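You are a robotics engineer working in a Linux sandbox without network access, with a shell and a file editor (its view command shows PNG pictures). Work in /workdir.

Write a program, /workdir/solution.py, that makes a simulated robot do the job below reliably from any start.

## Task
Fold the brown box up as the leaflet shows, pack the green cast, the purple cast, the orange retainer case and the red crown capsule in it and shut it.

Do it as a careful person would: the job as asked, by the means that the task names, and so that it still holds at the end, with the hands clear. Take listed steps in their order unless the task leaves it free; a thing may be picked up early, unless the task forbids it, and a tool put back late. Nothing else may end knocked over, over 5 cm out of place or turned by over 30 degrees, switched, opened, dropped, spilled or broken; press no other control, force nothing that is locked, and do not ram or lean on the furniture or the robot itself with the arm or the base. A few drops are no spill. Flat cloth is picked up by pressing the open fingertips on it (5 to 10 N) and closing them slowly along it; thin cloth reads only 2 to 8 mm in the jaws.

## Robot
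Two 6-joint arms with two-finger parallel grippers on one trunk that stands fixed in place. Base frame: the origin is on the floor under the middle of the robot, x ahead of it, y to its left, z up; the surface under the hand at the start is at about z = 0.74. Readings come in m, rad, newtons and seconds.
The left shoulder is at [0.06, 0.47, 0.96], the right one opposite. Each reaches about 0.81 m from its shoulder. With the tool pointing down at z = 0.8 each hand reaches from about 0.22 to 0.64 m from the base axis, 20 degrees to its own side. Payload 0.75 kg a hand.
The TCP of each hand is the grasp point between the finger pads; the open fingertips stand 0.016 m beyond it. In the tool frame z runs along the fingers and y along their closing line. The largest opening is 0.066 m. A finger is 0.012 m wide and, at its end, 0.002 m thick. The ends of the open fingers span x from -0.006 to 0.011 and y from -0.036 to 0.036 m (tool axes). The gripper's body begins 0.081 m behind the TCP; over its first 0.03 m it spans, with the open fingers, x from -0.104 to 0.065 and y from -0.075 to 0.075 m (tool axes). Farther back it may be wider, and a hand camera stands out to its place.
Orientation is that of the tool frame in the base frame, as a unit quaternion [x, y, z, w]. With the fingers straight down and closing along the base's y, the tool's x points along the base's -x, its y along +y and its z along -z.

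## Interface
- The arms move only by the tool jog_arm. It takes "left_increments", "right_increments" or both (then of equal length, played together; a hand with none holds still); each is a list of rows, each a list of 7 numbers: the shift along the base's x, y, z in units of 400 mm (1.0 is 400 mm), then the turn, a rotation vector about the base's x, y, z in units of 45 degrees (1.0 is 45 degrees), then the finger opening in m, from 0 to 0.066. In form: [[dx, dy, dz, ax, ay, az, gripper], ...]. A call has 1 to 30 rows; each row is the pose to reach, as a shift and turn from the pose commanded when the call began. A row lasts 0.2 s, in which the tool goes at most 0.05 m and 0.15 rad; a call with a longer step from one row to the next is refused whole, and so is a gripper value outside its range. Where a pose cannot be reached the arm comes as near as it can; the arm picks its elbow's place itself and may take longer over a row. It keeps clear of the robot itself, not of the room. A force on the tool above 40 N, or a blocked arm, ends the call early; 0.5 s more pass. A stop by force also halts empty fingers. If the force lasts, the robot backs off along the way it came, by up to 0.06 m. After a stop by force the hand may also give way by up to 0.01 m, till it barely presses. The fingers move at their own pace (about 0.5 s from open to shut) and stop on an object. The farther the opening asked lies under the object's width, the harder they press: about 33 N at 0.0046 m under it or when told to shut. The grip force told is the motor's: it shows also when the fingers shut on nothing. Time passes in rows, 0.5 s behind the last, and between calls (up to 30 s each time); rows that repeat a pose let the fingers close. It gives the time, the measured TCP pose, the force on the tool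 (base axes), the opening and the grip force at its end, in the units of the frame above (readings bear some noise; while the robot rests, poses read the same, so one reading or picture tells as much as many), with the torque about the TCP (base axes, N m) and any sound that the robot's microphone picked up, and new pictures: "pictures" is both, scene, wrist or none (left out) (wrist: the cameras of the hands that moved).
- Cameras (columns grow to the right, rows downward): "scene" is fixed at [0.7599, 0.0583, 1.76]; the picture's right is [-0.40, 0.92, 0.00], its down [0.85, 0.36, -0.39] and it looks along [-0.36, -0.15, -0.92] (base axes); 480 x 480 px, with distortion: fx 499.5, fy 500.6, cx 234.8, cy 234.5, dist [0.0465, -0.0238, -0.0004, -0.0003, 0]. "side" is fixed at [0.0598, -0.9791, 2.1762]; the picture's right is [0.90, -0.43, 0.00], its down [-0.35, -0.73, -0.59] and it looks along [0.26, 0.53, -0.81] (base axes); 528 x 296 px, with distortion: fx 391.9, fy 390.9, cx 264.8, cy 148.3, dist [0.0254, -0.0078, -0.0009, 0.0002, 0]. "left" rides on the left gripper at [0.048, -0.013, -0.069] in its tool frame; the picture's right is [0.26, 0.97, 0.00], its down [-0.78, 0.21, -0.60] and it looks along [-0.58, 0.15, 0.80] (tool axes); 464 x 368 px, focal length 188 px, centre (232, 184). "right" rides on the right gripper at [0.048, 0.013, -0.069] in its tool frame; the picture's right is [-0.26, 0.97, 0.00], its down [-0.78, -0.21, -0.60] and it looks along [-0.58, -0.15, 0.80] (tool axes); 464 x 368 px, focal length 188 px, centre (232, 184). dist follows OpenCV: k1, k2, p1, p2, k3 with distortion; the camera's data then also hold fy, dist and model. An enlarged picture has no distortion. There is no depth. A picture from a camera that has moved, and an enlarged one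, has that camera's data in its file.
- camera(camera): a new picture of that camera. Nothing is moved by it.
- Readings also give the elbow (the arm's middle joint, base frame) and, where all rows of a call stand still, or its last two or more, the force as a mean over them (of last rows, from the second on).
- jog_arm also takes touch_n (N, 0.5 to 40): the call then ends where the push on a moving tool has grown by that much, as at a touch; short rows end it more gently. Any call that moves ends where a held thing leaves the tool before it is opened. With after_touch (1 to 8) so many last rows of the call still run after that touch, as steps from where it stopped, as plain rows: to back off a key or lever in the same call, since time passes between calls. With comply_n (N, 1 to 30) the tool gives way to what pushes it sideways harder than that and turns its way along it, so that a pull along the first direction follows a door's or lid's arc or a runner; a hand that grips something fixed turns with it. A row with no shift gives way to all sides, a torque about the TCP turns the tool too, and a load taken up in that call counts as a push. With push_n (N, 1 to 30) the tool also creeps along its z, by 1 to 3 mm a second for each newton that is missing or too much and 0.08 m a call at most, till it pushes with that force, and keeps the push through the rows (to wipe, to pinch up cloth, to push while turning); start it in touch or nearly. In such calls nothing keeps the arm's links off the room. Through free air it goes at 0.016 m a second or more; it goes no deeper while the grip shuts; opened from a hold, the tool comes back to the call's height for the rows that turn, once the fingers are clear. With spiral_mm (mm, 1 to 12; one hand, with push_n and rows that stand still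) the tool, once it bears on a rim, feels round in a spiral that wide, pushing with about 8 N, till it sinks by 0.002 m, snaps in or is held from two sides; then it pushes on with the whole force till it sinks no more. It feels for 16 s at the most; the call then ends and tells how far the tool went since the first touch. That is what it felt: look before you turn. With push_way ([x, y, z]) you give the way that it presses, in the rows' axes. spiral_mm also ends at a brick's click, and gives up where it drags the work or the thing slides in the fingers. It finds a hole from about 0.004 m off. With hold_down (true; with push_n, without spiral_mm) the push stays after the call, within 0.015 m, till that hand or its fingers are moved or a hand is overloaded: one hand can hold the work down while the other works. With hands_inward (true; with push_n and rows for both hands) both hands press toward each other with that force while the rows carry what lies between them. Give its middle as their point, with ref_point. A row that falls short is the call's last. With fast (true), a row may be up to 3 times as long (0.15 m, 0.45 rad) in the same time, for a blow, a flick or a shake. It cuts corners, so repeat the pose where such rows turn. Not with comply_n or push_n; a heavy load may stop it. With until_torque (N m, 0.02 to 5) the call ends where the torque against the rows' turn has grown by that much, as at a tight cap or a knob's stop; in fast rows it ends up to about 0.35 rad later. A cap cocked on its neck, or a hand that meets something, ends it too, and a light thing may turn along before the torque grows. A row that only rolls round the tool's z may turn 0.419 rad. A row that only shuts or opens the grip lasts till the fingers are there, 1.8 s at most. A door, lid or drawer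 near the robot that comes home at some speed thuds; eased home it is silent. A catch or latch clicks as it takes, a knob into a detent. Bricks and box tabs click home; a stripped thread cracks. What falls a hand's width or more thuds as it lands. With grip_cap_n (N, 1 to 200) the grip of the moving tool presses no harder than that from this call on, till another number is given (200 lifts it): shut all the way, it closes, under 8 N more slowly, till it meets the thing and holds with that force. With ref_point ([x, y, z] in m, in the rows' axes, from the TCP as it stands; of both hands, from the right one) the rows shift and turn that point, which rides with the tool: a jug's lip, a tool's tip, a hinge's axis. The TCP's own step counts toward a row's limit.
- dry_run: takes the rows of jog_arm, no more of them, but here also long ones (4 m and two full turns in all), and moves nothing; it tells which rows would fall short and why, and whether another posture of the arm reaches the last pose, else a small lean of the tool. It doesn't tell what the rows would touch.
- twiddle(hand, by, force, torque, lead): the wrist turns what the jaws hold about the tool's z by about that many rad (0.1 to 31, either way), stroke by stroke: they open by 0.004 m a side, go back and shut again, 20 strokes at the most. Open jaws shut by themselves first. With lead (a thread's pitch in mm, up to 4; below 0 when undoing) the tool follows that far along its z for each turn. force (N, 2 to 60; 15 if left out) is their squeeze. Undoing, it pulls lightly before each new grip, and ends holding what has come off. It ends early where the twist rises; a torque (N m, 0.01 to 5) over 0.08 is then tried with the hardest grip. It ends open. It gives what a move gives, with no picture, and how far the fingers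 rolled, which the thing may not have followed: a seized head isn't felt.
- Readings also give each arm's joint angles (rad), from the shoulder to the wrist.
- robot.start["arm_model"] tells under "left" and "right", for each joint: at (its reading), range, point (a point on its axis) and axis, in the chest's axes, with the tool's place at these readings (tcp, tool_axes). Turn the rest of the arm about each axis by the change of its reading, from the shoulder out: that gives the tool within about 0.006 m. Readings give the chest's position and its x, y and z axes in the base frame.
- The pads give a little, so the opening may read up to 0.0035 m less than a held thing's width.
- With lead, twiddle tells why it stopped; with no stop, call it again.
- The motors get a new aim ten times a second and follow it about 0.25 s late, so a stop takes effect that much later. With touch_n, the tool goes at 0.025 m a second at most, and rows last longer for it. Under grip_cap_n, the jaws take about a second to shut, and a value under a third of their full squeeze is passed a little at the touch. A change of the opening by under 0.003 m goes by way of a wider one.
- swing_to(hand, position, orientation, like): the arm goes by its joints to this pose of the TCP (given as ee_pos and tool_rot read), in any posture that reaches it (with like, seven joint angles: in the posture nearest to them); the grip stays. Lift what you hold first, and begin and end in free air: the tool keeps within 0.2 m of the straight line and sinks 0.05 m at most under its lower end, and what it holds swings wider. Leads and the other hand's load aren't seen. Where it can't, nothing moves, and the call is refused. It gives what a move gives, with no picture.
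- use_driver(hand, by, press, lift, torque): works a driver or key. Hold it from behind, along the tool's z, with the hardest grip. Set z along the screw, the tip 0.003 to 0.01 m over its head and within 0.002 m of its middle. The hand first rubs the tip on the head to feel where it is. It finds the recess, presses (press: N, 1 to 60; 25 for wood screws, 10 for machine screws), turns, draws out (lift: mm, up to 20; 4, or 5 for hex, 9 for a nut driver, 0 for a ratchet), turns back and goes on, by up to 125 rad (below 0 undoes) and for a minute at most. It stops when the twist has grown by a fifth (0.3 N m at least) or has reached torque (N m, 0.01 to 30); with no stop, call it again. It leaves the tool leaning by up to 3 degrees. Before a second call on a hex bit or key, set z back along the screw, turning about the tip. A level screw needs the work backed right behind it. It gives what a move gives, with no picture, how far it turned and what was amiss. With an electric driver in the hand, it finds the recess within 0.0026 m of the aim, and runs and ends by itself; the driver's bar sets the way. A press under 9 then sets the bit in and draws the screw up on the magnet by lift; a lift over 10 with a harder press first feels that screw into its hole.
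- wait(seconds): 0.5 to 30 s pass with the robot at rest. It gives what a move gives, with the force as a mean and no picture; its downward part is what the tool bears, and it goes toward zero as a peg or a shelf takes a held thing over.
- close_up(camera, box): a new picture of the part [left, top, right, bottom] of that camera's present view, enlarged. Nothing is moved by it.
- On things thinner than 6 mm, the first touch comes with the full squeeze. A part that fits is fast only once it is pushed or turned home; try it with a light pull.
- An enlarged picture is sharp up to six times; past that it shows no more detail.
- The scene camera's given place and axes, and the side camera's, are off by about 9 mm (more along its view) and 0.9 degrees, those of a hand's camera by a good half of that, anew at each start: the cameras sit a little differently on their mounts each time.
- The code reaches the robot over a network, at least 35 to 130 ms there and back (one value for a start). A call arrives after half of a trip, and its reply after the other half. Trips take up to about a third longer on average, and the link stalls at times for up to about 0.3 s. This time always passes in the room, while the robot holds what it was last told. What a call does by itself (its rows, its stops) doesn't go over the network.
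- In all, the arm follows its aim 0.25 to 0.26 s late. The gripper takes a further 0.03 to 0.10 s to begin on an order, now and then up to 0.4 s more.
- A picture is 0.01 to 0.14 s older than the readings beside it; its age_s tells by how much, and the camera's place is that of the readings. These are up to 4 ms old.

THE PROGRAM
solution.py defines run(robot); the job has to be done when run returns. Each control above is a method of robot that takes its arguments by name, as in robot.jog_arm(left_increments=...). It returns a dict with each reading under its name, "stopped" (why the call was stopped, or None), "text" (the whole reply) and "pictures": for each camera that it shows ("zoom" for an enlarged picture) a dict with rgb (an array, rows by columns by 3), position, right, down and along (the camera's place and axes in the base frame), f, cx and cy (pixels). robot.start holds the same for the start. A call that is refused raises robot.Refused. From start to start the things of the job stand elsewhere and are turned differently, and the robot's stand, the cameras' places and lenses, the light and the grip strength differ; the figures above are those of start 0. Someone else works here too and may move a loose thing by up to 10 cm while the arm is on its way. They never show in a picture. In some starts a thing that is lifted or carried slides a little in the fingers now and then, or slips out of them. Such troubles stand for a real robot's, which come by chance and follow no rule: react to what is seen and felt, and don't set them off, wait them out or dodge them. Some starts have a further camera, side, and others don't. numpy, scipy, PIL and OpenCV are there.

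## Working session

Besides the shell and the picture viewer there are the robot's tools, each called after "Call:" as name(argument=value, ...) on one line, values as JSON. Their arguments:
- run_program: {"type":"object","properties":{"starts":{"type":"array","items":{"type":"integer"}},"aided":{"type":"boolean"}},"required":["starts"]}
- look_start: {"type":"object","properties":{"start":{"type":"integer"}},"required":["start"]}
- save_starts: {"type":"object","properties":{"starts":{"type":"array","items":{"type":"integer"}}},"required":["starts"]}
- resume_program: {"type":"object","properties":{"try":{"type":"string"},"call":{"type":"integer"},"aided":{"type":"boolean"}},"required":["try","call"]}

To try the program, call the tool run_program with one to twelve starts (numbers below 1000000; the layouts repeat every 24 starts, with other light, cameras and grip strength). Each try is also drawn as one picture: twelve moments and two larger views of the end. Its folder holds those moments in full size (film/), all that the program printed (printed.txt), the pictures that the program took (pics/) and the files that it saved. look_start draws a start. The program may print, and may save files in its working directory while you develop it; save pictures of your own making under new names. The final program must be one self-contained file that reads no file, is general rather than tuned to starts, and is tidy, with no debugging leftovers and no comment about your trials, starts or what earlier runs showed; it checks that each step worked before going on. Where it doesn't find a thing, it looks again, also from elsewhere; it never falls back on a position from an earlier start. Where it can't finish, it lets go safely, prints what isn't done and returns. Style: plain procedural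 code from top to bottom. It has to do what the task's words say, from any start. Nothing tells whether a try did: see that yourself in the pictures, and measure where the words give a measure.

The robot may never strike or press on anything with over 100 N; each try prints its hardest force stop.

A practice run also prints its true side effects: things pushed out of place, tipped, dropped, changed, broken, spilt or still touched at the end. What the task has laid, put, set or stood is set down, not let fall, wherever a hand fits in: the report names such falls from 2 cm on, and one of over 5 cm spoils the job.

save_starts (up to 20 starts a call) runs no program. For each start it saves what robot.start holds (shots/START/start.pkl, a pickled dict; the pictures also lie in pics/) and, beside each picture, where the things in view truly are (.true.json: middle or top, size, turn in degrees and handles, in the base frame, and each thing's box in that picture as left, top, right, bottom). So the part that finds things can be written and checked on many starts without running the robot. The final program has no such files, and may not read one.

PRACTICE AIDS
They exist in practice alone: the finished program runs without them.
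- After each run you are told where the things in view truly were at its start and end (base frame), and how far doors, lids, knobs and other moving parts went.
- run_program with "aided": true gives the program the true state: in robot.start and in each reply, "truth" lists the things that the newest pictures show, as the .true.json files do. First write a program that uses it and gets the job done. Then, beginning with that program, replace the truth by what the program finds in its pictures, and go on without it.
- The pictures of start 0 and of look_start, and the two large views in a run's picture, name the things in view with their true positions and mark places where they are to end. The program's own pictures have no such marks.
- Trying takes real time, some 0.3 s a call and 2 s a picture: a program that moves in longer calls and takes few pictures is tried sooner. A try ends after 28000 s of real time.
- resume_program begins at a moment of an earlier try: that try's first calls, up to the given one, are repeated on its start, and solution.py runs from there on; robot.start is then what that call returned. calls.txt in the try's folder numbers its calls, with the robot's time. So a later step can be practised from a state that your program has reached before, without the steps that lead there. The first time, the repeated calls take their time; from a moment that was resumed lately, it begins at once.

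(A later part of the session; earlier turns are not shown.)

Call:
run_program(starts=[171,172,173,174,175,176,177,178,179,180,181,182])

```text
start 171: the program ran to its end; ended at 1040 s after 449 calls; force stops 1, the hardest at 40 N; side effects: none; picture: runs/087_start171/film.png
truly, at the start (base frame, m): brown box middle [0.308, -0.007, 0.741], turned 0.0 degrees; green cast middle [0.351, -0.233, 0.758], turned -85.0 degrees; brown box inside top [0.308, -0.006, 0.743], turned 0.0 degrees; purple cast middle [0.46, -0.308, 0.758], turned -85.0 degrees; orange retainer case middle [0.454, -0.222, 0.757], turned -85.0 degrees; red crown capsule middle [0.361, -0.322, 0.755], turned -85.0 degrees; teal t-shirt middle [0.336, -0.55, 0.785], its own corners (two of the hem, then the upper outer ends) [[0.38, -0.414, 0.746], [0.354, -0.55, 0.745], [0.259, -0.464, 0.747], [0.415, -0.48, 0.745]], the middle of its top edge [0.327, -0.69, 0.753], 13% lying open; brown box back wall middle [0.309, 0.097, 0.741], turned to -0.0 degrees (shut 90.0, open 0.0); brown box left side middle [0.194, -0.006, 0.741], turned to 0.0 degrees (shut 90.0, open 0.0); dispatch tray middle [0.406, -0.271, 0.746], turned -85.0 degrees; brown box left back ear middle [0.195, 0.097, 0.741], turned to 0.0 degrees (shut 90.0, open 0.0); grey laundry basket middle [0.465, -0.55, 0.765], turned -90.0 degrees; brown box front wall middle [0.307, -0.112, 0.741], turned to -0.0 degrees (shut 90.0, open 0.0); brown box right side middle [0.422, -0.008, 0.741], turned to 0.0 degrees (shut 90.0, open 0.0); brown box wall top middle [0.307, -0.137, 0.741], turned to -0.0 degrees (shut 90.0, open 0.0); brown box right back ear middle [0.423, 0.095, 0.741], turned to 0.0 degrees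 (shut 90.0, open 0.0)
truly, at the end (base frame, m): brown box middle [0.386, -0.019, 0.741], turned -2.0 degrees; green cast middle [0.349, 0.024, 0.757], turned -92.0 degrees; brown box inside top [0.386, -0.017, 0.743], turned -2.0 degrees; purple cast middle [0.425, 0.017, 0.757], turned -90.0 degrees; orange retainer case middle [0.345, -0.051, 0.756], turned -94.0 degrees; red crown capsule middle [0.421, -0.049, 0.754], turned -92.0 degrees; teal t-shirt middle [0.336, -0.55, 0.785], its own corners (two of the hem, then the upper outer ends) [[0.38, -0.414, 0.746], [0.354, -0.55, 0.745], [0.259, -0.464, 0.747], [0.415, -0.48, 0.745]], the middle of its top edge [0.327, -0.69, 0.753], 13% lying open; folded teal t-shirt middle [0.402, 0.503, 0.769], turned -89.0 degrees; folded teal t-shirt middle [0.407, 0.507, 0.749], turned -91.0 degrees; dispatch tray middle [0.406, -0.271, 0.746], turned -85.0 degrees; grey laundry basket middle [0.465, -0.55, 0.765], turned -90.0 degrees; brown box wall top middle [0.383, -0.097, 0.787], turned to 81.6 degrees (shut 90.0, open 0.0); teal t-shirt middle [0.586, -0.55, 0.785], its own corners (two of the hem, then the upper outer ends) [[0.61, -0.41, 0.746], [0.604, -0.548, 0.745], [0.498, -0.476, 0.747], [0.654, -0.471, 0.745]], the middle of its top edge [0.596, -0.69, 0.753], 13% lying open; brown box left front ear middle [0.32, -0.095, 0.765], turned to 89.6 degrees (shut 90.0, open 0.0); brown box front wall middle [0.383, -0.101, 0.764], turned to 89.4 degrees (shut 90.0, open 0.0); brown box inner wall middle [0.383, -0.094, 0.765], turned to 97.4 degrees (shut 90.0, open 0.0)
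truly, parts that move: brown box back wall turns from 90 (shut) to 0 (open) degrees: -0 at the start, -0.2 to 90.6 on the way, 89.8 at the end; brown box left side turns from 90 (shut) to 0 (open) degrees: 0 at the start, -0.1 to 149.7 on the way, 89 at the end; brown box left back ear turns from 90 (shut) to 0 (open) degrees: 0 at the start, -40.7 to 138.1 on the way, 89.5 at the end; brown box front wall turns from 90 (shut) to 0 (open) degrees: -0 at the start, -0.1 to 91.2 on the way, 89.4 at the end; brown box right side turns from 90 (shut) to 0 (open) degrees: 0 at the start, 0 to 146.7 on the way, 89.5 at the end; brown box wall top turns from 90 (shut) to 0 (open) degrees: -0 at the start, -0 to 97.5 on the way, 81.6 at the end; brown box right back ear turns from 90 (shut) to 0 (open) degrees: 0 at the start, -27.9 to 137.8 on the way, 89.5 at the end; brown box lid flap turns from 90 (shut) to 0 (open) degrees: 0 at the start, -25.2 to 123.5 on the way, 89.9 at the end
The box is packed and shut.

start 172: the program ran to its end; ended at 988 s after 424 calls; force stops 0; side effects: none; picture: runs/087_start172/film.png
truly, at the start (base frame, m): brown box middle [0.32, 0.013, 0.741], turned -12.0 degrees; green cast middle [0.433, -0.315, 0.758], turned 85.0 degrees; brown box inside top [0.32, 0.014, 0.743], turned -12.0 degrees; purple cast middle [0.339, -0.222, 0.758], turned 85.0 degrees; orange retainer case middle [0.33, -0.307, 0.757], turned 85.0 degrees; red crown capsule middle [0.44, -0.226, 0.755], turned 85.0 degrees; dispatch tray middle [0.385, -0.268, 0.746], turned 85.0 degrees; teal t-shirt middle [0.336, -0.55, 0.785], its own corners (two of the hem, then the upper outer ends) [[0.38, -0.414, 0.746], [0.355, -0.55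, 0.745], [0.259, -0.464, 0.747], [0.415, -0.48, 0.745]], the middle of its top edge [0.327, -0.689, 0.753], 13% lying open; brown box left side middle [0.208, 0.036, 0.741], turned to 0.0 degrees (shut 90.0, open 0.0); brown box front wall middle [0.299, -0.089, 0.741], turned to -0.0 degrees (shut 90.0, open 0.0); brown box wall top middle [0.294, -0.115, 0.741], turned to -0.0 degrees (shut 90.0, open 0.0); brown box left front ear middle [0.187, -0.069, 0.741], turned to -0.0 degrees (shut 90.0, open 0.0); brown box back wall middle [0.341, 0.115, 0.741], turned to -0.0 degrees (shut 90.0, open 0.0); grey laundry basket middle [0.465, -0.55, 0.765], turned -90.0 degrees; brown box inner wall middle [0.289, -0.14, 0.741], turned to 0.0 degrees (shut 90.0, open 0.0); brown box right side middle [0.432, -0.01, 0.741], turned to 0.0 degrees (shut 90.0, open 0.0)
truly, at the end (base frame, m): brown box middle [0.383, -0.028, 0.741], turned -2.0 degrees; green cast middle [0.347, 0.01, 0.757], turned 89.0 degrees; brown box inside top [0.383, -0.026, 0.743], turned -2.0 degrees; purple cast middle [0.422, 0.009, 0.757], turned 88.0 degrees; orange retainer case middle [0.344, -0.058, 0.756], turned 89.0 degrees; red crown capsule middle [0.42, -0.061, 0.754], turned 88.0 degrees; teal t-shirt middle [0.336, -0.55, 0.785], its own corners (two of the hem, then the upper outer ends) [[0.38, -0.414, 0.746], [0.355, -0.55, 0.745], [0.259, -0.464, 0.747], [0.415, -0.48, 0.745]], the middle of its top edge [0.327, -0.689, 0.753], 13% lying open; folded teal t-shirt middle [0.401, 0.503, 0.769], turned -89.0 degrees; folded teal t-shirt middle [0.407, 0.507, 0.749], turned -91.0 degrees; dispatch tray middle [0.385, -0.268, 0.746], turned 85.0 degrees; grey laundry basket middle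 [0.465, -0.55, 0.765], turned -90.0 degrees; brown box wall top middle [0.38, -0.106, 0.787], turned to 81.5 degrees (shut 90.0, open 0.0); teal t-shirt middle [0.586, -0.55, 0.785], its own corners (two of the hem, then the upper outer ends) [[0.61, -0.409, 0.746], [0.604, -0.548, 0.745], [0.498, -0.476, 0.747], [0.654, -0.47, 0.745]], the middle of its top edge [0.596, -0.69, 0.753], 13% lying open; brown box left front ear middle [0.317, -0.104, 0.764], turned to 89.6 degrees (shut 90.0, open 0.0); brown box front wall middle [0.38, -0.109, 0.764], turned to 89.4 degrees (shut 90.0, open 0.0); brown box inner wall middle [0.38, -0.102, 0.765], turned to 97.5 degrees (shut 90.0, open 0.0)
truly, parts that move: brown box left side turns from 90 (shut) to 0 (open) degrees: 0 at the start, -0.5 to 148.1 on the way, 89.5 at the end; brown box front wall turns from 90 (shut) to 0 (open) degrees: -0 at the start, -0.1 to 91.1 on the way, 89.4 at the end; brown box wall top turns from 90 (shut) to 0 (open) degrees: -0 at the start, -0 to 97.5 on the way, 81.5 at the end; brown box left front ear turns from 90 (shut) to 0 (open) degrees: -0 at the start, -33.9 to 138.1 on the way, 89.6 at the end; brown box back wall turns from 90 (shut) to 0 (open) degrees: -0 at the start, -1.4 to 90.6 on the way, 89.2 at the end; brown box inner wall turns from 90 (shut) to 0 (open) degrees: 0 at the start, 0 to 110.7 on the way, 97.5 at the end; brown box right side turns from 90 (shut) to 0 (open) degrees: 0 at the start, 0 to 148.8 on the way, 89.6 at the end; brown box lid flap turns from 90 (shut) to 0 (open) degrees: 0 at the start, -26.9 to 119.7 on the way, 86.3 at the end
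The box is packed and shut.

start 173: the program ran to its end; ended at 999 s after 443 calls; force stops 0; side effects: none; picture: runs/087_start173/film.png
truly, at the start (base frame, m): brown box middle [0.394, 0.043, 0.741], turned -17.0 degrees; green cast middle [0.462, -0.225, 0.758], turned -93.0 degrees; brown box inside top [0.394, 0.045, 0.743], turned -17.0 degrees; purple cast middle [0.559, -0.314, 0.758], turned -93.0 degrees; orange retainer case middle [0.565, -0.228, 0.757], turned -93.0 degrees; red crown capsule middle [0.459, -0.314, 0.755], turned -93.0 degrees; brown box left side middle [0.285, 0.076, 0.741], turned to 0.0 degrees (shut 90.0, open 0.0); brown box back wall middle [0.424, 0.143, 0.741], turned to -0.0 degrees (shut 90.0, open 0.0); brown box front wall middle [0.364, -0.057, 0.741], turned to -0.0 degrees (shut 90.0, open 0.0); brown box left back ear middle [0.315, 0.175, 0.741], turned to 0.0 degrees (shut 90.0, open 0.0); brown box left front ear middle [0.254, -0.026, 0.741], turned to -0.0 degrees (shut 90.0, open 0.0); brown box wall top middle [0.357, -0.082, 0.741], turned to -0.0 degrees (shut 90.0, open 0.0); brown box right side middle [0.503, 0.01, 0.741], turned to 0.0 degrees (shut 90.0, open 0.0); dispatch tray middle [0.511, -0.269, 0.746], turned -93.0 degrees; brown box inner wall middle [0.349, -0.106, 0.741], turned to 0.0 degrees (shut 90.0, open 0.0); teal t-shirt middle [0.436, -0.55, 0.785], its own corners (two of the hem, then the upper outer ends) [[0.48, -0.414, 0.746], [0.455, -0.55, 0.745], [0.359, -0.464, 0.747], [0.515, -0.48, 0.745]], the middle of its top edge [0.427, -0.689, 0.753], 13% lying open
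truly, at the end (base frame, m): brown box middle [0.382, -0.032, 0.741], turned -4.0 degrees; green cast middle [0.345, 0.006, 0.757], turned -95.0 degrees; brown box inside top [0.382, -0.031, 0.743], turned -4.0 degrees; purple cast middle [0.418, 0.004, 0.757], turned -89.0 degrees; orange retainer case middle [0.341, -0.063, 0.756], turned -94.0 degrees; red crown capsule middle [0.418, -0.064, 0.754], turned -94.0 degrees; teal t-shirt middle [0.436, -0.55, 0.785], its own corners (two of the hem, then the upper outer ends) [[0.48, -0.414, 0.746], [0.455, -0.55, 0.745], [0.359, -0.464, 0.747], [0.515, -0.48, 0.745]], the middle of its top edge [0.427, -0.689, 0.753], 13% lying open; folded teal t-shirt middle [0.501, 0.503, 0.769], turned -89.0 degrees; folded teal t-shirt middle [0.507, 0.507, 0.749], turned -91.0 degrees; dispatch tray middle [0.511, -0.269, 0.746], turned -93.0 degrees; brown box wall top middle [0.377, -0.111, 0.786], turned to 93.7 degrees (shut 90.0, open 0.0); brown box left front ear middle [0.314, -0.107, 0.764], turned to 89.6 degrees (shut 90.0, open 0.0); brown box front wall middle [0.376, -0.114, 0.764], turned to 89.4 degrees (shut 90.0, open 0.0); grey laundry basket middle [0.565, -0.55, 0.765], turned -90.0 degrees; brown box inner wall middle [0.377, -0.107, 0.764], turned to 85.3 degrees (shut 90.0, open 0.0); brown box lid flap middle [0.377, -0.103, 0.77], turned to 87.1 degrees (shut 90.0, open 0.0)
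truly, parts that move: brown box left side turns from 90 (shut) to 0 (open) degrees: 0 at the start, -0.1 to 148.4 on the way, 89.8 at the end; brown box back wall turns from 90 (shut) to 0 (open) degrees: -0 at the start, -1.3 to 90.6 on the way, 87.1 at the end; brown box front wall turns from 90 (shut) to 0 (open) degrees: -0 at the start, -0.1 to 91.3 on the way, 89.4 at the end; brown box left back ear turns from 90 (shut) to 0 (open) degrees: 0 at the start, -35.1 to 137.9 on the way, 89.4 at the end; brown box left front ear turns from 90 (shut) to 0 (open) degrees: -0 at the start, -35.1 to 137.6 on the way, 89.6 at the end; brown box wall top turns from 90 (shut) to 0 (open) degrees: -0 at the start, -0 to 97.7 on the way, 93.7 at the end; brown box right side turns from 90 (shut) to 0 (open) degrees: 0 at the start, 0 to 149.7 on the way, 89.6 at the end; brown box inner wall turns from 90 (shut) to 0 (open) degrees: 0 at the start, 0 to 107.6 on the way, 85.3 at the end
The box is packed and shut.

start 174: the program ran to its end; ended at 981 s after 430 calls; force stops 0; side effects: none; picture: runs/087_start174/film.png
truly, at the start (base frame, m): brown box middle [0.395, 0.009, 0.741], turned 3.0 degrees; green cast middle [0.509, -0.305, 0.758], turned 94.0 degrees; brown box inside top [0.395, 0.011, 0.743], turned 3.0 degrees; purple cast middle [0.402, -0.229, 0.758], turned 94.0 degrees; orange retainer case middle [0.407, -0.314, 0.757], turned 94.0 degrees; red crown capsule middle [0.502, -0.217, 0.755], turned 94.0 degrees; brown box left side middle [0.281, 0.004, 0.741], turned to 0.0 degrees (shut 90.0, open 0.0); brown box left back ear middle [0.277, 0.107, 0.741], turned to 0.0 degrees (shut 90.0, open 0.0); brown box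 back wall middle [0.39, 0.113, 0.741], turned to -0.0 degrees (shut 90.0, open 0.0); brown box left front ear middle [0.286, -0.103, 0.741], turned to -0.0 degrees (shut 90.0, open 0.0); brown box front wall middle [0.4, -0.095, 0.741], turned to -0.0 degrees (shut 90.0, open 0.0); brown box left lid wing middle [0.282, 0.21, 0.741], turned to 0.0 degrees (shut 90.0, open 0.0); dispatch tray middle [0.455, -0.267, 0.746], turned 94.0 degrees; brown box wall top middle [0.401, -0.121, 0.741], turned to -0.0 degrees (shut 90.0, open 0.0); brown box lid middle [0.386, 0.212, 0.741], turned to 0.0 degrees (shut 90.0, open 0.0); brown box inner wall middle [0.402, -0.146, 0.741], turned to 0.0 degrees (shut 90.0, open 0.0)
truly, at the end (base frame, m): brown box middle [0.383, -0.027, 0.741], turned -3.0 degrees; green cast middle [0.348, 0.016, 0.757], turned 88.0 degrees; brown box inside top [0.383, -0.025, 0.743], turned -3.0 degrees; purple cast middle [0.423, 0.008, 0.757], turned 87.0 degrees; orange retainer case middle [0.343, -0.059, 0.756], turned 88.0 degrees; red crown capsule middle [0.419, -0.061, 0.754], turned 86.0 degrees; teal t-shirt middle [0.436, -0.55, 0.785], its own corners (two of the hem, then the upper outer ends) [[0.48, -0.414, 0.746], [0.455, -0.55, 0.745], [0.359, -0.464, 0.747], [0.515, -0.48, 0.745]], the middle of its top edge [0.427, -0.689, 0.753], 13% lying open; folded teal t-shirt middle [0.501, 0.503, 0.769], turned -89.0 degrees; folded teal t-shirt middle [0.507, 0.507, 0.749], turned -91.0 degrees; dispatch tray middle [0.455, -0.267, 0.746], turned 94.0 degrees; brown box wall top middle [0.378, -0.105, 0.787], turned to 83.1 degrees (shut 90.0, open 0.0); brown box left front ear middle [0.315, -0.101, 0.764], turned to 89.6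 degrees (shut 90.0, open 0.0); brown box front wall middle [0.378, -0.109, 0.764], turned to 89.4 degrees (shut 90.0, open 0.0); grey laundry basket middle [0.565, -0.55, 0.765], turned -90.0 degrees; brown box inner wall middle [0.379, -0.102, 0.765], turned to 96.0 degrees (shut 90.0, open 0.0); brown box lid flap middle [0.379, -0.098, 0.77], turned to 88.6 degrees (shut 90.0, open 0.0)
truly, parts that move: brown box left side turns from 90 (shut) to 0 (open) degrees: 0 at the start, -0.1 to 148.5 on the way, 89 at the end; brown box left back ear turns from 90 (shut) to 0 (open) degrees: 0 at the start, -35.6 to 138.3 on the way, 89.4 at the end; brown box back wall turns from 90 (shut) to 0 (open) degrees: -0 at the start, -1.3 to 90.6 on the way, 88.6 at the end; brown box left front ear turns from 90 (shut) to 0 (open) degrees: -0 at the start, -35.6 to 138 on the way, 89.6 at the end; brown box front wall turns from 90 (shut) to 0 (open) degrees: -0 at the start, -0.1 to 90.8 on the way, 89.4 at the end; brown box left lid wing turns from 90 (shut) to 0 (open) degrees: 0 at the start, 0 to 143.1 on the way, 87.4 at the end; brown box wall top turns from 90 (shut) to 0 (open) degrees: -0 at the start, -0 to 97.2 on the way, 83.1 at the end; brown box lid turns from 90 (shut) to 0 (open) degrees: 0 at the start, -12.5 to 91.1 on the way, 91.1 at the end
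The box is packed and shut.

start 175: the program ran to its end; ended at 1013 s after 435 calls; force stops 0; side effects: none; picture: runs/087_start175/film.png
truly, at the start (base frame, m): brown box middle [0.434, 0.003, 0.741], turned -1.0 degrees; green cast middle [0.405, -0.222, 0.758], turned -93.0 degrees; brown box inside top [0.434, 0.005, 0.743], turned -1.0 degrees; purple cast middle [0.502, -0.311, 0.758], turned -93.0 degrees; orange retainer case middle [0.508, -0.226, 0.757], turned -93.0 degrees; red crown capsule middle [0.402, -0.311, 0.755], turned -93.0 degrees; dispatch tray middle [0.454, -0.267, 0.746], turned -93.0 degrees; brown box left side middle [0.319, 0.005, 0.741], turned to 0.0 degrees (shut 90.0, open 0.0); teal t-shirt middle [0.436, -0.55, 0.785], its own corners (two of the hem, then the upper outer ends) [[0.48, -0.414, 0.746], [0.455, -0.55, 0.745], [0.359, -0.464, 0.747], [0.515, -0.48, 0.745]], the middle of its top edge [0.427, -0.689, 0.753], 13% lying open; brown box left back ear middle [0.322, 0.109, 0.741], turned to 0.0 degrees (shut 90.0, open 0.0); brown box back wall middle [0.436, 0.107, 0.741], turned to -0.0 degrees (shut 90.0, open 0.0); brown box inner wall middle [0.43, -0.153, 0.741], turned to 0.0 degrees (shut 90.0, open 0.0); brown box left front ear middle [0.317, -0.101, 0.741], turned to -0.0 degrees (shut 90.0, open 0.0); brown box front wall middle [0.431, -0.101, 0.741], turned to -0.0 degrees (shut 90.0, open 0.0); brown box wall top middle [0.431, -0.127, 0.741], turned to -0.0 degrees (shut 90.0, open 0.0); brown box left lid wing middle [0.334, 0.211, 0.741], turned to 0.0 degrees (shut 90.0, open 0.0)
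truly, at the end (base frame, m): brown box middle [0.388, -0.02, 0.741], turned -2.0 degrees; green cast middle [0.352, 0.021, 0.757], turned -94.0 degrees; brown box inside top [0.388, -0.018, 0.743], turned -2.0 degrees; purple cast middle [0.428, 0.017, 0.757], turned -90.0 degrees; orange retainer case middle [0.35, -0.051, 0.756], turned -93.0 degrees; red crown capsule middle [0.424, -0.052, 0.754], turned -92.0 degrees; teal t-shirt middle [0.436, -0.55, 0.785], its own corners (two of the hem, then the upper outer ends) [[0.48, -0.414, 0.746], [0.455, -0.55, 0.745], [0.359, -0.464, 0.747], [0.515, -0.48, 0.745]], the middle of its top edge [0.427, -0.689, 0.753], 13% lying open; folded teal t-shirt middle [0.501, 0.503, 0.769], turned -89.0 degrees; folded teal t-shirt middle [0.507, 0.507, 0.749], turned -91.0 degrees; dispatch tray middle [0.454, -0.267, 0.746], turned -93.0 degrees; brown box wall top middle [0.385, -0.099, 0.787], turned to 82.5 degrees (shut 90.0, open 0.0); grey laundry basket middle [0.565, -0.55, 0.765], turned -90.0 degrees; brown box left front ear middle [0.322, -0.096, 0.764], turned to 89.6 degrees (shut 90.0, open 0.0); brown box front wall middle [0.385, -0.102, 0.764], turned to 89.4 degrees (shut 90.0, open 0.0); brown box inner wall middle [0.385, -0.095, 0.765], turned to 96.5 degrees (shut 90.0, open 0.0); brown box lid flap middle [0.386, -0.091, 0.769], turned to 88.9 degrees (shut 90.0, open 0.0)
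truly, parts that move: brown box left side turns from 90 (shut) to 0 (open) degrees: 0 at the start, 0 to 150.3 on the way, 89 at the end; brown box left back ear turns from 90 (shut) to 0 (open) degrees: 0 at the start, -42.9 to 137.4 on the way, 89.5 at the end; brown box back wall turns from 90 (shut) to 0 (open) degrees: -0 at the start, -1.3 to 90.6 on the way, 89.4 at the end; brown box inner wall turns from 90 (shut) to 0 (open) degrees: 0 at the start, 0 to 101.9 on the way, 96.5 at the end; brown box left front ear turns from 90 (shut) to 0 (open) degrees: -0 at the start, -42.9 to 138.5 on the way, 89.6 at the end; brown box front wall turns from 90 (shut) to 0 (open) degrees: -0 at the start, -0.1 to 90.6 on the way, 89.4 at the end; brown box wall top turns from 90 (shut) to 0 (open) degrees: -0 at the start, -0 to 97.4 on the way, 82.5 at the end; brown box left lid wing turns from 90 (shut) to 0 (open) degrees: 0 at the start, 0 to 142.8 on the way, 87.4 at the end
The box is packed and shut.

start 176: the program ran to its end; ended at 1020 s after 459 calls; force stops 2, the hardest at 40 N; side effects: none; picture: runs/087_start176/film.png
truly, at the start (base frame, m): brown box middle [0.351, 0.011, 0.741], turned -2.0 degrees; green cast middle [0.339, -0.219, 0.758], turned -92.0 degrees; brown box inside top [0.351, 0.013, 0.743], turned -2.0 degrees; purple cast middle [0.438, -0.306, 0.758], turned -92.0 degrees; orange retainer case middle [0.442, -0.22, 0.757], turned -92.0 degrees; red crown capsule middle [0.338, -0.308, 0.755], turned -92.0 degrees; brown box left side middle [0.237, 0.015, 0.741], turned to 0.0 degrees (shut 90.0, open 0.0); brown box left front ear middle [0.233, -0.091, 0.741], turned to -0.0 degrees (shut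 90.0, open 0.0); brown box front wall middle [0.347, -0.093, 0.741], turned to -0.0 degrees (shut 90.0, open 0.0); brown box left back ear middle [0.241, 0.119, 0.741], turned to 0.0 degrees (shut 90.0, open 0.0); brown box back wall middle [0.354, 0.115, 0.741], turned to -0.0 degrees (shut 90.0, open 0.0); brown box wall top middle [0.346, -0.119, 0.741], turned to -0.0 degrees (shut 90.0, open 0.0); brown box inner wall middle [0.345, -0.144, 0.741], turned to 0.0 degrees (shut 90.0, open 0.0); brown box right side middle [0.465, 0.007, 0.741], turned to 0.0 degrees (shut 90.0, open 0.0); brown box right front ear middle [0.461, -0.099, 0.741], turned to -0.0 degrees (shut 90.0, open 0.0); brown box right back ear middle [0.468, 0.111, 0.741], turned to 0.0 degrees (shut 90.0, open 0.0)
truly, at the end (base frame, m): brown box middle [0.383, -0.029, 0.741], turned -3.0 degrees; green cast middle [0.346, 0.008, 0.757], turned -96.0 degrees; brown box inside top [0.383, -0.027, 0.743], turned -3.0 degrees; purple cast middle [0.421, 0.008, 0.757], turned -92.0 degrees; orange retainer case middle [0.343, -0.061, 0.756], turned -94.0 degrees; red crown capsule middle [0.419, -0.062, 0.754], turned -93.0 degrees; teal t-shirt middle [0.386, -0.55, 0.785], its own corners (two of the hem, then the upper outer ends) [[0.43, -0.414, 0.746], [0.404, -0.55, 0.745], [0.309, -0.464, 0.747], [0.465, -0.48, 0.745]], the middle of its top edge [0.377, -0.69, 0.753], 13% lying open; folded teal t-shirt middle [0.452, 0.503, 0.769], turned -89.0 degrees; folded teal t-shirt middle [0.457, 0.507, 0.749], turned -91.0 degrees; dispatch tray middle [0.389, -0.263, 0.746], turned -92.0 degrees; grey laundry basket middle [0.515, -0.55, 0.765], turned -90.0 degrees; brown box wall top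 middle [0.379, -0.107, 0.786], turned to 93.7 degrees (shut 90.0, open 0.0); brown box left front ear middle [0.316, -0.104, 0.764], turned to 89.6 degrees (shut 90.0, open 0.0); brown box front wall middle [0.379, -0.11, 0.764], turned to 89.4 degrees (shut 90.0, open 0.0); brown box lid flap middle [0.38, -0.099, 0.771], turned to 87.3 degrees (shut 90.0, open 0.0); brown box inner wall middle [0.379, -0.103, 0.764], turned to 85.4 degrees (shut 90.0, open 0.0)
truly, parts that move: brown box left side turns from 90 (shut) to 0 (open) degrees: 0 at the start, 0 to 147.4 on the way, 89.8 at the end; brown box left front ear turns from 90 (shut) to 0 (open) degrees: -0 at the start, -30.2 to 138.1 on the way, 89.6 at the end; brown box front wall turns from 90 (shut) to 0 (open) degrees: -0 at the start, -0.1 to 90.7 on the way, 89.4 at the end; brown box left back ear turns from 90 (shut) to 0 (open) degrees: 0 at the start, -30.1 to 138.3 on the way, 89.4 at the end; brown box back wall turns from 90 (shut) to 0 (open) degrees: -0 at the start, -1.2 to 90.6 on the way, 87.1 at the end; brown box wall top turns from 90 (shut) to 0 (open) degrees: -0 at the start, -0 to 97.8 on the way, 93.7 at the end; brown box inner wall turns from 90 (shut) to 0 (open) degrees: 0 at the start, 0 to 110.4 on the way, 85.4 at the end; brown box right side turns from 90 (shut) to 0 (open) degrees: 0 at the start, 0 to 156.9 on the way, 89.8 at the end
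Trying to pack the purple cast: the purple cast has slipped from the fingers.
The box is packed and shut.

start 177: the program ran to its end; ended at 968 s after 424 calls; force stops 0; side effects: none; picture: runs/087_start177/film.png
truly, at the start (base frame, m): brown box middle [0.432, 0.002, 0.741], turned -16.0 degrees; green cast middle [0.5, -0.329, 0.758], turned 88.0 degrees; brown box inside top [0.433, 0.004, 0.743], turned -16.0 degrees; purple cast middle [0.4, -0.242, 0.758], turned 88.0 degrees; orange retainer case middle [0.397, -0.328, 0.757], turned 88.0 degrees; red crown capsule middle [0.501, -0.24, 0.755], turned 88.0 degrees; dispatch tray middle [0.449, -0.285, 0.746], turned 88.0 degrees; brown box left side middle [0.323, 0.034, 0.741], turned to 0.0 degrees (shut 90.0, open 0.0); brown box left front ear middle [0.293, -0.069, 0.741], turned to -0.0 degrees (shut 90.0, open 0.0); brown box inner wall middle [0.389, -0.147, 0.741], turned to 0.0 degrees (shut 90.0, open 0.0); brown box left back ear middle [0.352, 0.133, 0.741], turned to 0.0 degrees (shut 90.0, open 0.0); brown box wall top middle [0.396, -0.123, 0.741], turned to -0.0 degrees (shut 90.0, open 0.0); brown box front wall middle [0.403, -0.098, 0.741], turned to -0.0 degrees (shut 90.0, open 0.0); teal t-shirt middle [0.336, -0.55, 0.785], its own corners (two of the hem, then the upper outer ends) [[0.38, -0.414, 0.746], [0.354, -0.55, 0.745], [0.259, -0.464, 0.747], [0.415, -0.48, 0.745]], the middle of its top edge [0.327, -0.69, 0.753], 13% lying open; brown box right front ear middle [0.512, -0.132, 0.741], turned to -0.0 degrees (shut 90.0, open 0.0); brown box back wall middle [0.461, 0.102, 0.741], turned to -0.0 degrees (shut 90.0, open 0.0)
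truly, at the end (base frame, m): brown box middle [0.371, -0.029, 0.741], turned -3.0 degrees; green cast middle [0.333, 0.01, 0.757], turned 88.0 degrees; brown box inside top [0.372, -0.027, 0.743], turned -3.0 degrees; purple cast middle [0.41, 0.013, 0.757], turned 87.0 degrees; orange retainer case middle [0.332, -0.056, 0.756], turned 89.0 degrees; red crown capsule middle [0.406, -0.058, 0.754], turned 87.0 degrees; teal t-shirt middle [0.336, -0.55, 0.785], its own corners (two of the hem, then the upper outer ends) [[0.38, -0.414, 0.746], [0.354, -0.55, 0.745], [0.259, -0.464, 0.747], [0.415, -0.48, 0.745]], the middle of its top edge [0.327, -0.69, 0.753], 13% lying open; folded teal t-shirt middle [0.402, 0.503, 0.769], turned -89.0 degrees; folded teal t-shirt middle [0.407, 0.507, 0.749], turned -91.0 degrees; dispatch tray middle [0.449, -0.285, 0.746], turned 88.0 degrees; grey laundry basket middle [0.465, -0.55, 0.765], turned -90.0 degrees; brown box wall top middle [0.368, -0.107, 0.786], turned to 93.7 degrees (shut 90.0, open 0.0); brown box left front ear middle [0.305, -0.104, 0.764], turned to 89.6 degrees (shut 90.0, open 0.0); brown box front wall middle [0.367, -0.11, 0.764], turned to 89.4 degrees (shut 90.0, open 0.0); brown box inner wall middle [0.368, -0.103, 0.764], turned to 85.3 degrees (shut 90.0, open 0.0); brown box lid flap middle [0.368, -0.099, 0.769], turned to 86.9 degrees (shut 90.0, open 0.0)
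truly, parts that move: brown box left side turns from 90 (shut) to 0 (open) degrees: 0 at the start, -0.1 to 149.3 on the way, 89.8 at the end; brown box left front ear turns from 90 (shut) to 0 (open) degrees: -0 at the start, -38.9 to 137.7 on the way, 89.6 at the end; brown box inner wall turns from 90 (shut) to 0 (open) degrees: 0 at the start, 0 to 108.1 on the way, 85.3 at the end; brown box left back ear turns from 90 (shut) to 0 (open) degrees: 0 at the start, -38.8 to 137.7 on the way, 89.4 at the end; brown box wall top turns from 90 (shut) to 0 (open) degrees: -0 at the start, -0 to 97.5 on the way, 93.7 at the end; brown box front wall turns from 90 (shut) to 0 (open) degrees: -0 at the start, -0.1 to 91.1 on the way, 89.4 at the end; brown box right front ear turns from 90 (shut) to 0 (open) degrees: -0 at the start, -39 to 137.8 on the way, 89.6 at the end; brown box back wall turns from 90 (shut) to 0 (open) degrees: -0 at the start, -1.2 to 90.6 on the way, 87.1 at the end
The box is packed and shut.

start 178: the program ran to its end; ended at 1030 s after 452 calls; force stops 0; side effects: none; picture: runs/087_start178/film.png
truly, at the start (base frame, m): brown box middle [0.478, 0.019, 0.741], turned 4.0 degrees; green cast middle [0.409, -0.228, 0.758], turned -94.0 degrees; brown box inside top [0.478, 0.021, 0.743], turned 4.0 degrees; purple cast middle [0.505, -0.319, 0.758], turned -94.0 degrees; orange retainer case middle [0.512, -0.233, 0.757], turned -94.0 degrees; red crown capsule middle [0.405, -0.317, 0.755], turned -94.0 degrees; teal t-shirt middle [0.386, -0.55, 0.785], its own corners (two of the hem, then the upper outer ends) [[0.43, -0.414, 0.746], [0.404, -0.55, 0.745], [0.309, -0.464, 0.747], [0.465, -0.48,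 0.745]], the middle of its top edge [0.377, -0.69, 0.753], 13% lying open; brown box left side middle [0.365, 0.012, 0.741], turned to 0.0 degrees (shut 90.0, open 0.0); brown box left back ear middle [0.358, 0.115, 0.741], turned to 0.0 degrees (shut 90.0, open 0.0); brown box left front ear middle [0.372, -0.095, 0.741], turned to -0.0 degrees (shut 90.0, open 0.0); grey laundry basket middle [0.515, -0.55, 0.765], turned -90.0 degrees; dispatch tray middle [0.458, -0.274, 0.746], turned -94.0 degrees; brown box back wall middle [0.472, 0.123, 0.741], turned to -0.0 degrees (shut 90.0, open 0.0); brown box front wall middle [0.485, -0.085, 0.741], turned to -0.0 degrees (shut 90.0, open 0.0); brown box left lid wing middle [0.361, 0.218, 0.741], turned to 0.0 degrees (shut 90.0, open 0.0); brown box wall top middle [0.487, -0.111, 0.741], turned to -0.0 degrees (shut 90.0, open 0.0)
truly, at the end (base frame, m): brown box middle [0.381, -0.023, 0.741], turned -3.0 degrees; green cast middle [0.344, 0.019, 0.757], turned -95.0 degrees; brown box inside top [0.381, -0.021, 0.743], turned -3.0 degrees; purple cast middle [0.42, 0.017, 0.757], turned -90.0 degrees; orange retainer case middle [0.337, -0.057, 0.756], turned -89.0 degrees; red crown capsule middle [0.416, -0.053, 0.754], turned -92.0 degrees; teal t-shirt middle [0.386, -0.55, 0.785], its own corners (two of the hem, then the upper outer ends) [[0.43, -0.414, 0.746], [0.404, -0.55, 0.745], [0.309, -0.464, 0.747], [0.465, -0.48, 0.745]], the middle of its top edge [0.377, -0.69, 0.753], 13% lying open; folded teal t-shirt middle [0.452, 0.503, 0.769], turned -89.0 degrees; folded teal t-shirt middle [0.457, 0.507, 0.749], turned -91.0 degrees; dispatch tray middle [0.458, -0.274, 0.746], turned -94.0 degrees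; grey laundry basket middle [0.515, -0.55, 0.765], turned -90.0 degrees; brown box wall top middle [0.376, -0.101, 0.787], turned to 83.0 degrees (shut 90.0, open 0.0); brown box left front ear middle [0.313, -0.097, 0.764], turned to 89.6 degrees (shut 90.0, open 0.0); brown box front wall middle [0.376, -0.105, 0.764], turned to 89.4 degrees (shut 90.0, open 0.0); brown box inner wall middle [0.376, -0.098, 0.765], turned to 96.0 degrees (shut 90.0, open 0.0); brown box lid flap middle [0.377, -0.094, 0.769], turned to 89.6 degrees (shut 90.0, open 0.0)
truly, parts that move: brown box left side turns from 90 (shut) to 0 (open) degrees: 0 at the start, -0.1 to 152.4 on the way, 89 at the end; brown box left back ear turns from 90 (shut) to 0 (open) degrees: 0 at the start, -50.7 to 136 on the way, 89.5 at the end; brown box left front ear turns from 90 (shut) to 0 (open) degrees: -0 at the start, -50.7 to 137.5 on the way, 89.6 at the end; brown box back wall turns from 90 (shut) to 0 (open) degrees: -0 at the start, -1.2 to 90.6 on the way, 89.8 at the end; brown box front wall turns from 90 (shut) to 0 (open) degrees: -0 at the start, -0.1 to 90.7 on the way, 89.4 at the end; brown box left lid wing turns from 90 (shut) to 0 (open) degrees: 0 at the start, 0 to 143.4 on the way, 87.4 at the end; brown box wall top turns from 90 (shut) to 0 (open) degrees: -0 at the start, -0 to 97.6 on the way, 83 at the end; brown box lid flap turns from 90 (shut) to 0 (open) degrees: 0 at the start, -30.1 to 122.3 on the way, 89.6 at the end
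The box is packed and shut.

start 179: the program ran to its end; ended at 968 s after 437 calls; force stops 0; side effects: none; picture: runs/087_start179/film.png
truly, at the start (base frame, m): brown box middle [0.39, 0.0, 0.741], turned 2.0 degrees; green cast middle [0.362, -0.237, 0.758], turned -88.0 degrees; brown box inside top [0.39, 0.002, 0.743], turned 2.0 degrees; purple cast middle [0.468, -0.317, 0.758], turned -88.0 degrees; orange retainer case middle [0.465, -0.231, 0.757], turned -88.0 degrees; red crown capsule middle [0.368, -0.326, 0.755], turned -88.0 degrees; brown box left side middle [0.276, -0.005, 0.741], turned to 0.0 degrees (shut 90.0, open 0.0); brown box back wall middle [0.386, 0.104, 0.741], turned to -0.0 degrees (shut 90.0, open 0.0); teal t-shirt middle [0.436, -0.55, 0.785], its own corners (two of the hem, then the upper outer ends) [[0.48, -0.414, 0.746], [0.454, -0.55, 0.745], [0.359, -0.464, 0.747], [0.515, -0.48, 0.745]], the middle of its top edge [0.427, -0.69, 0.753], 13% lying open; brown box left back ear middle [0.272, 0.099, 0.741], turned to 0.0 degrees (shut 90.0, open 0.0); brown box front wall middle [0.394, -0.104, 0.741], turned to -0.0 degrees (shut 90.0, open 0.0); brown box right side middle [0.504, 0.005, 0.741], turned to 0.0 degrees (shut 90.0, open 0.0); brown box left front ear middle [0.28, -0.111, 0.741], turned to -0.0 degrees (shut 90.0, open 0.0); brown box wall top middle [0.395, -0.13, 0.741], turned to -0.0 degrees (shut 90.0, open 0.0); brown box right back ear middle [0.5, 0.108, 0.741], turned to 0.0 degrees (shut 90.0, open 0.0); brown box lid middle [0.382, 0.203, 0.741], turned to 0.0 degrees (shut 90.0, open 0.0)
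truly, at the end (base frame, m): brown box middle [0.384, -0.027, 0.741], turned -2.0 degrees; green cast middle [0.346, 0.012, 0.757], turned -93.0 degrees; brown box inside top [0.384, -0.025, 0.743], turned -2.0 degrees; purple cast middle [0.422, 0.015, 0.757], turned -90.0 degrees; orange retainer case middle [0.344, -0.061, 0.756], turned -92.0 degrees; red crown capsule middle [0.421, -0.058, 0.754], turned -92.0 degrees; teal t-shirt middle [0.436, -0.55, 0.785], its own corners (two of the hem, then the upper outer ends) [[0.48, -0.414, 0.746], [0.454, -0.55, 0.745], [0.359, -0.464, 0.747], [0.515, -0.48, 0.745]], the middle of its top edge [0.427, -0.69, 0.753], 13% lying open; dispatch tray middle [0.416, -0.277, 0.746], turned -88.0 degrees; folded teal t-shirt middle [0.502, 0.503, 0.769], turned -89.0 degrees; folded teal t-shirt middle [0.507, 0.507, 0.749], turned -91.0 degrees; brown box wall top middle [0.381, -0.105, 0.787], turned to 84.0 degrees (shut 90.0, open 0.0); brown box left front ear middle [0.318, -0.103, 0.765], turned to 89.6 degrees (shut 90.0, open 0.0); grey laundry basket middle [0.565, -0.55, 0.765], turned -90.0 degrees; brown box front wall middle [0.381, -0.109, 0.764], turned to 89.4 degrees (shut 90.0, open 0.0); brown box lid flap middle [0.382, -0.098, 0.771], turned to 89.6 degrees (shut 90.0, open 0.0); brown box inner wall middle [0.381, -0.102, 0.765], turned to 95.0 degrees (shut 90.0, open 0.0)
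truly, parts that move: brown box left side turns from 90 (shut) to 0 (open) degrees: 0 at the start, -0.1 to 148 on the way, 89 at the end; brown box back wall turns from 90 (shut) to 0 (open) degrees: -0 at the start, -1.3 to 90.6 on the way, 89.5 at the end; brown box left back ear turns from 90 (shut) to 0 (open) degrees: 0 at the start, -33.2 to 137.8 on the way, 89.5 at the end; brown box front wall turns from 90 (shut) to 0 (open) degrees: -0 at the start, -0.1 to 91 on the way, 89.4 at the end; brown box right side turns from 90 (shut) to 0 (open) degrees: 0 at the start, 0 to 148 on the way, 89.6 at the end; brown box left front ear turns from 90 (shut) to 0 (open) degrees: -0 at the start, -33.2 to 138.4 on the way, 89.6 at the end; brown box wall top turns from 90 (shut) to 0 (open) degrees: -0 at the start, -0 to 97.5 on the way, 84 at the end; brown box right back ear turns from 90 (shut) to 0 (open) degrees: 0 at the start, -34.8 to 139.1 on the way, 89.5 at the end
Trying to pack the green cast: the green cast has slipped from the fingers.
The box is packed and shut.

start 180: the program ran to its end; ended at 973 s after 430 calls; force stops 0; side effects: none; picture: runs/087_start180/film.png
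truly, at the start (base frame, m): brown box middle [0.402, 0.047, 0.741], turned 21.0 degrees; green cast middle [0.362, -0.224, 0.758], turned -97.0 degrees; brown box inside top [0.401, 0.048, 0.743], turned 21.0 degrees; purple cast middle [0.454, -0.319, 0.758], turned -97.0 degrees; orange retainer case middle [0.465, -0.234, 0.757], turned -97.0 degrees; red crown capsule middle [0.354, -0.312, 0.755], turned -97.0 degrees; brown box left side middle [0.296, 0.005, 0.741], turned to 0.0 degrees (shut 90.0, open 0.0); brown box back wall middle [0.365, 0.144, 0.741], turned to -0.0 degrees (shut 90.0, open 0.0); brown box left back ear middle [0.258, 0.102, 0.741], turned to 0.0 degrees (shut 90.0, open 0.0); brown box front wall middle [0.44, -0.051, 0.741], turned to -0.0 degrees (shut 90.0, open 0.0); brown box left front ear middle [0.334, -0.094, 0.741], turned to -0.0 degrees (shut 90.0, open 0.0); brown box wall top middle [0.449, -0.075, 0.741], turned to -0.0 degrees (shut 90.0, open 0.0); brown box right side middle [0.509, 0.088, 0.741], turned to 0.0 degrees (shut 90.0, open 0.0); brown box inner wall middle [0.458, -0.099, 0.741], turned to 0.0 degrees (shut 90.0, open 0.0); brown box right back ear middle [0.471, 0.184, 0.741], turned to 0.0 degrees (shut 90.0, open 0.0); brown box lid middle [0.329, 0.236, 0.741], turned to 0.0 degrees (shut 90.0, open 0.0)
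truly, at the end (base frame, m): brown box middle [0.382, -0.025, 0.741], turned -3.0 degrees; green cast middle [0.344, 0.014, 0.757], turned -94.0 degrees; brown box inside top [0.382, -0.023, 0.743], turned -3.0 degrees; purple cast middle [0.42, 0.014, 0.757], turned -91.0 degrees; orange retainer case middle [0.343, -0.055, 0.756], turned -94.0 degrees; red crown capsule middle [0.417, -0.056, 0.754], turned -93.0 degrees; teal t-shirt middle [0.386, -0.55, 0.785], its own corners (two of the hem, then the upper outer ends) [[0.43, -0.414, 0.746], [0.404, -0.55, 0.745], [0.309, -0.464, 0.747], [0.465, -0.48, 0.745]], the middle of its top edge [0.377, -0.69, 0.753], 13% lying open; folded teal t-shirt middle [0.452, 0.503, 0.769], turned -89.0 degrees; folded teal t-shirt middle [0.457, 0.507, 0.749], turned -91.0 degrees; dispatch tray middle [0.409, -0.271, 0.746], turned -97.0 degrees; grey laundry basket middle [0.515, -0.55, 0.765], turned -90.0 degrees; brown box wall top middle [0.378, -0.103, 0.787], turned to 83.6 degrees (shut 90.0, open 0.0); brown box left front ear middle [0.315, -0.1, 0.765], turned to 89.6 degrees (shut 90.0, open 0.0); brown box front wall middle [0.378, -0.106, 0.764], turned to 89.4 degrees (shut 90.0, open 0.0); brown box lid flap middle [0.379, -0.096, 0.771], turned to 89.7 degrees (shut 90.0, open 0.0); brown box inner wall middle [0.379, -0.099, 0.765], turned to 95.4 degrees (shut 90.0, open 0.0)
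truly, parts that move: brown box left side turns from 90 (shut) to 0 (open) degrees: 0 at the start, -0.1 to 149.7 on the way, 89 at the end; brown box back wall turns from 90 (shut) to 0 (open) degrees: -0 at the start, -1.3 to 90.6 on the way, 89.4 at the end; brown box left back ear turns from 90 (shut) to 0 (open) degrees: 0 at the start, -41 to 136.5 on the way, 89.5 at the end; brown box front wall turns from 90 (shut) to 0 (open) degrees: -0 at the start, -0.1 to 90.9 on the way, 89.4 at the end; brown box left front ear turns from 90 (shut) to 0 (open) degrees: -0 at the start, -41 to 138.2 on the way, 89.6 at the end; brown box wall top turns from 90 (shut) to 0 (open) degrees: -0 at the start, -0 to 97.5 on the way, 83.6 at the end; brown box right side turns from 90 (shut) to 0 (open) degrees: 0 at the start, 0 to 148.4 on the way, 89.9 at the end; brown box inner wall turns from 90 (shut) to 0 (open) degrees: 0 at the start, 0 to 102.1 on the way, 95.4 at the end
The box is packed and shut.

start 181: the program ran to its end; ended at 955 s after 411 calls; force stops 0; side effects: none; picture: runs/087_start181/film.png
truly, at the start (base frame, m): brown box middle [0.359, 0.021, 0.741], turned -7.0 degrees; green cast middle [0.35, -0.239, 0.758], turned -85.0 degrees; brown box inside top [0.36, 0.023, 0.743], turned -7.0 degrees; purple cast middle [0.459, -0.314, 0.758], turned -85.0 degrees; orange retainer case middle [0.453, -0.228, 0.757], turned -85.0 degrees; red crown capsule middle [0.36, -0.327, 0.755], turned -85.0 degrees; dispatch tray middle [0.405, -0.276, 0.746], turned -85.0 degrees; brown box front wall middle [0.346, -0.082, 0.741], turned to -0.0 degrees (shut 90.0, open 0.0); brown box wall top middle [0.343, -0.108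, 0.741], turned to -0.0 degrees (shut 90.0, open 0.0); brown box left side middle [0.246, 0.036, 0.741], turned to 0.0 degrees (shut 90.0, open 0.0); brown box right side middle [0.473, 0.006, 0.741], turned to 0.0 degrees (shut 90.0, open 0.0); brown box back wall middle [0.373, 0.124, 0.741], turned to -0.0 degrees (shut 90.0, open 0.0); brown box inner wall middle [0.339, -0.133, 0.741], turned to 0.0 degrees (shut 90.0, open 0.0); brown box left front ear middle [0.233, -0.07, 0.741], turned to -0.0 degrees (shut 90.0, open 0.0); brown box right front ear middle [0.459, -0.1, 0.741], turned to -0.0 degrees (shut 90.0, open 0.0); teal t-shirt middle [0.386, -0.55, 0.785], its own corners (two of the hem, then the upper outer ends) [[0.43, -0.414, 0.746], [0.405, -0.55, 0.745], [0.309, -0.464, 0.747], [0.465, -0.48, 0.745]], the middle of its top edge [0.377, -0.689, 0.753], 13% lying open
truly, at the end (base frame, m): brown box middle [0.376, -0.026, 0.741], turned -3.0 degrees; green cast middle [0.341, 0.015, 0.757], turned -94.0 degrees; brown box inside top [0.376, -0.025, 0.743], turned -3.0 degrees; purple cast middle [0.415, 0.012, 0.757], turned -90.0 degrees; orange retainer case middle [0.337, -0.056, 0.756], turned -93.0 degrees; red crown capsule middle [0.414, -0.057, 0.754], turned -92.0 degrees; teal t-shirt middle [0.386, -0.55, 0.785], its own corners (two of the hem, then the upper outer ends) [[0.43, -0.414, 0.746], [0.405, -0.55, 0.745], [0.309, -0.464, 0.747], [0.465, -0.48, 0.745]], the middle of its top edge [0.377, -0.689, 0.753], 13% lying open; folded teal t-shirt middle [0.452, 0.503, 0.769], turned -89.0 degrees; folded teal t-shirt middle [0.457, 0.507, 0.749], turned -91.0 degrees; dispatch tray middle [0.405, -0.276, 0.746], turned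 -85.0 degrees; grey laundry basket middle [0.515, -0.55, 0.765], turned -90.0 degrees; brown box wall top middle [0.373, -0.105, 0.787], turned to 82.8 degrees (shut 90.0, open 0.0); brown box left front ear middle [0.31, -0.102, 0.764], turned to 89.6 degrees (shut 90.0, open 0.0); brown box front wall middle [0.373, -0.108, 0.764], turned to 89.4 degrees (shut 90.0, open 0.0); brown box inner wall middle [0.373, -0.101, 0.765], turned to 96.2 degrees (shut 90.0, open 0.0); brown box lid flap middle [0.373, -0.097, 0.769], turned to 88.5 degrees (shut 90.0, open 0.0)
truly, parts that move: brown box front wall turns from 90 (shut) to 0 (open) degrees: -0 at the start, -0.1 to 90.9 on the way, 89.4 at the end; brown box wall top turns from 90 (shut) to 0 (open) degrees: -0 at the start, -0 to 97.3 on the way, 82.8 at the end; brown box left side turns from 90 (shut) to 0 (open) degrees: 0 at the start, -0.1 to 149.2 on the way, 89 at the end; brown box right side turns from 90 (shut) to 0 (open) degrees: 0 at the start, 0 to 149.7 on the way, 89.3 at the end; brown box back wall turns from 90 (shut) to 0 (open) degrees: -0 at the start, -1.4 to 90.6 on the way, 88.6 at the end; brown box inner wall turns from 90 (shut) to 0 (open) degrees: 0 at the start, 0 to 109.8 on the way, 96.2 at the end; brown box left front ear turns from 90 (shut) to 0 (open) degrees: -0 at the start, -39 to 138 on the way, 89.6 at the end; brown box right front ear turns from 90 (shut) to 0 (open) degrees: -0 at the start, -41.1 to 137.9 on the way, 89.6 at the end
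The box is packed and shut.

start 182: the program ran to its end; ended at 1001 s after 434 calls; force stops 0; side effects: none; picture: runs/087_start182/film.png
truly, at the start (base frame, m): brown box middle [0.398, 0.01, 0.741], turned 17.0 degrees; green cast middle [0.364, -0.231, 0.758], turned -88.0 degrees; brown box inside top [0.397, 0.012, 0.743], turned 17.0 degrees; purple cast middle [0.469, -0.312, 0.758], turned -88.0 degrees; orange retainer case middle [0.467, -0.226, 0.757], turned -88.0 degrees; red crown capsule middle [0.369, -0.32, 0.755], turned -88.0 degrees; brown box back wall middle [0.368, 0.11, 0.741], turned to -0.0 degrees (shut 90.0, open 0.0); brown box left side middle [0.288, -0.022, 0.741], turned to 0.0 degrees (shut 90.0, open 0.0); brown box left back ear middle [0.259, 0.077, 0.741], turned to 0.0 degrees (shut 90.0, open 0.0); dispatch tray middle [0.417, -0.271, 0.746], turned -88.0 degrees; brown box front wall middle [0.427, -0.09, 0.741], turned to -0.0 degrees (shut 90.0, open 0.0); brown box right side middle [0.507, 0.043, 0.741], turned to 0.0 degrees (shut 90.0, open 0.0); brown box left front ear middle [0.319, -0.124, 0.741], turned to -0.0 degrees (shut 90.0, open 0.0); brown box right back ear middle [0.477, 0.142, 0.741], turned to 0.0 degrees (shut 90.0, open 0.0); brown box lid middle [0.34, 0.205, 0.741], turned to -0.0 degrees (shut 90.0, open 0.0); brown box wall top middle [0.435, -0.114, 0.741], turned to -0.0 degrees (shut 90.0, open 0.0)
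truly, at the end (base frame, m): brown box middle [0.385, -0.027, 0.741], turned -4.0 degrees; green cast middle [0.348, 0.018, 0.757], turned -95.0 degrees; brown box inside top [0.385, -0.025, 0.743], turned -4.0 degrees; purple cast middle [0.425, 0.01, 0.757], turned -93.0 degrees; orange retainer case middle [0.343, -0.058, 0.756], turned -96.0 degrees; red crown capsule middle [0.422, -0.059, 0.754], turned -93.0 degrees; teal t-shirt middle [0.436, -0.55, 0.785], its own corners (two of the hem, then the upper outer ends) [[0.48, -0.414, 0.746], [0.454, -0.55, 0.745], [0.359, -0.464, 0.747], [0.515, -0.48, 0.745]], the middle of its top edge [0.427, -0.69, 0.753], 13% lying open; folded teal t-shirt middle [0.5, 0.505, 0.769], turned -90.0 degrees; dispatch tray middle [0.417, -0.271, 0.746], turned -88.0 degrees; folded teal t-shirt middle [0.507, 0.507, 0.749], turned -91.0 degrees; brown box wall top middle [0.38, -0.106, 0.787], turned to 83.4 degrees (shut 90.0, open 0.0); brown box left front ear middle [0.317, -0.101, 0.764], turned to 89.6 degrees (shut 90.0, open 0.0); brown box front wall middle [0.38, -0.109, 0.764], turned to 89.4 degrees (shut 90.0, open 0.0); grey laundry basket middle [0.565, -0.55, 0.765], turned -90.0 degrees; brown box inner wall middle [0.38, -0.102, 0.765], turned to 95.6 degrees (shut 90.0, open 0.0); brown box lid flap middle [0.38, -0.097, 0.77], turned to 87.1 degrees (shut 90.0, open 0.0)
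truly, parts that move: brown box back wall turns from 90 (shut) to 0 (open) degrees: -0 at the start, -1.3 to 90.6 on the way, 87.3 at the end; brown box left side turns from 90 (shut) to 0 (open) degrees: 0 at the start, -0.1 to 149.7 on the way, 89.1 at the end; brown box left back ear turns from 90 (shut) to 0 (open) degrees: 0 at the start, -40.5 to 138 on the way, 89.3 at the end; brown box front wall turns from 90 (shut) to 0 (open) degrees: -0 at the start, -0.1 to 90.6 on the way, 89.4 at the end; brown box right side turns from 90 (shut) to 0 (open) degrees: 0 at the start, 0 to 150.4 on the way, 89.7 at the end; brown box left front ear turns from 90 (shut) to 0 (open) degrees: -0 at the start, -40.6 to 137.6 on the way, 89.6 at the end; brown box right back ear turns from 90 (shut) to 0 (open) degrees: 0 at the start, -44.2 to 137.8 on the way, 89.4 at the end; brown box lid turns from 90 (shut) to 0 (open) degrees: -0 at the start, -12.7 to 92.3 on the way, 92.3 at the end
The box is packed and shut.
```

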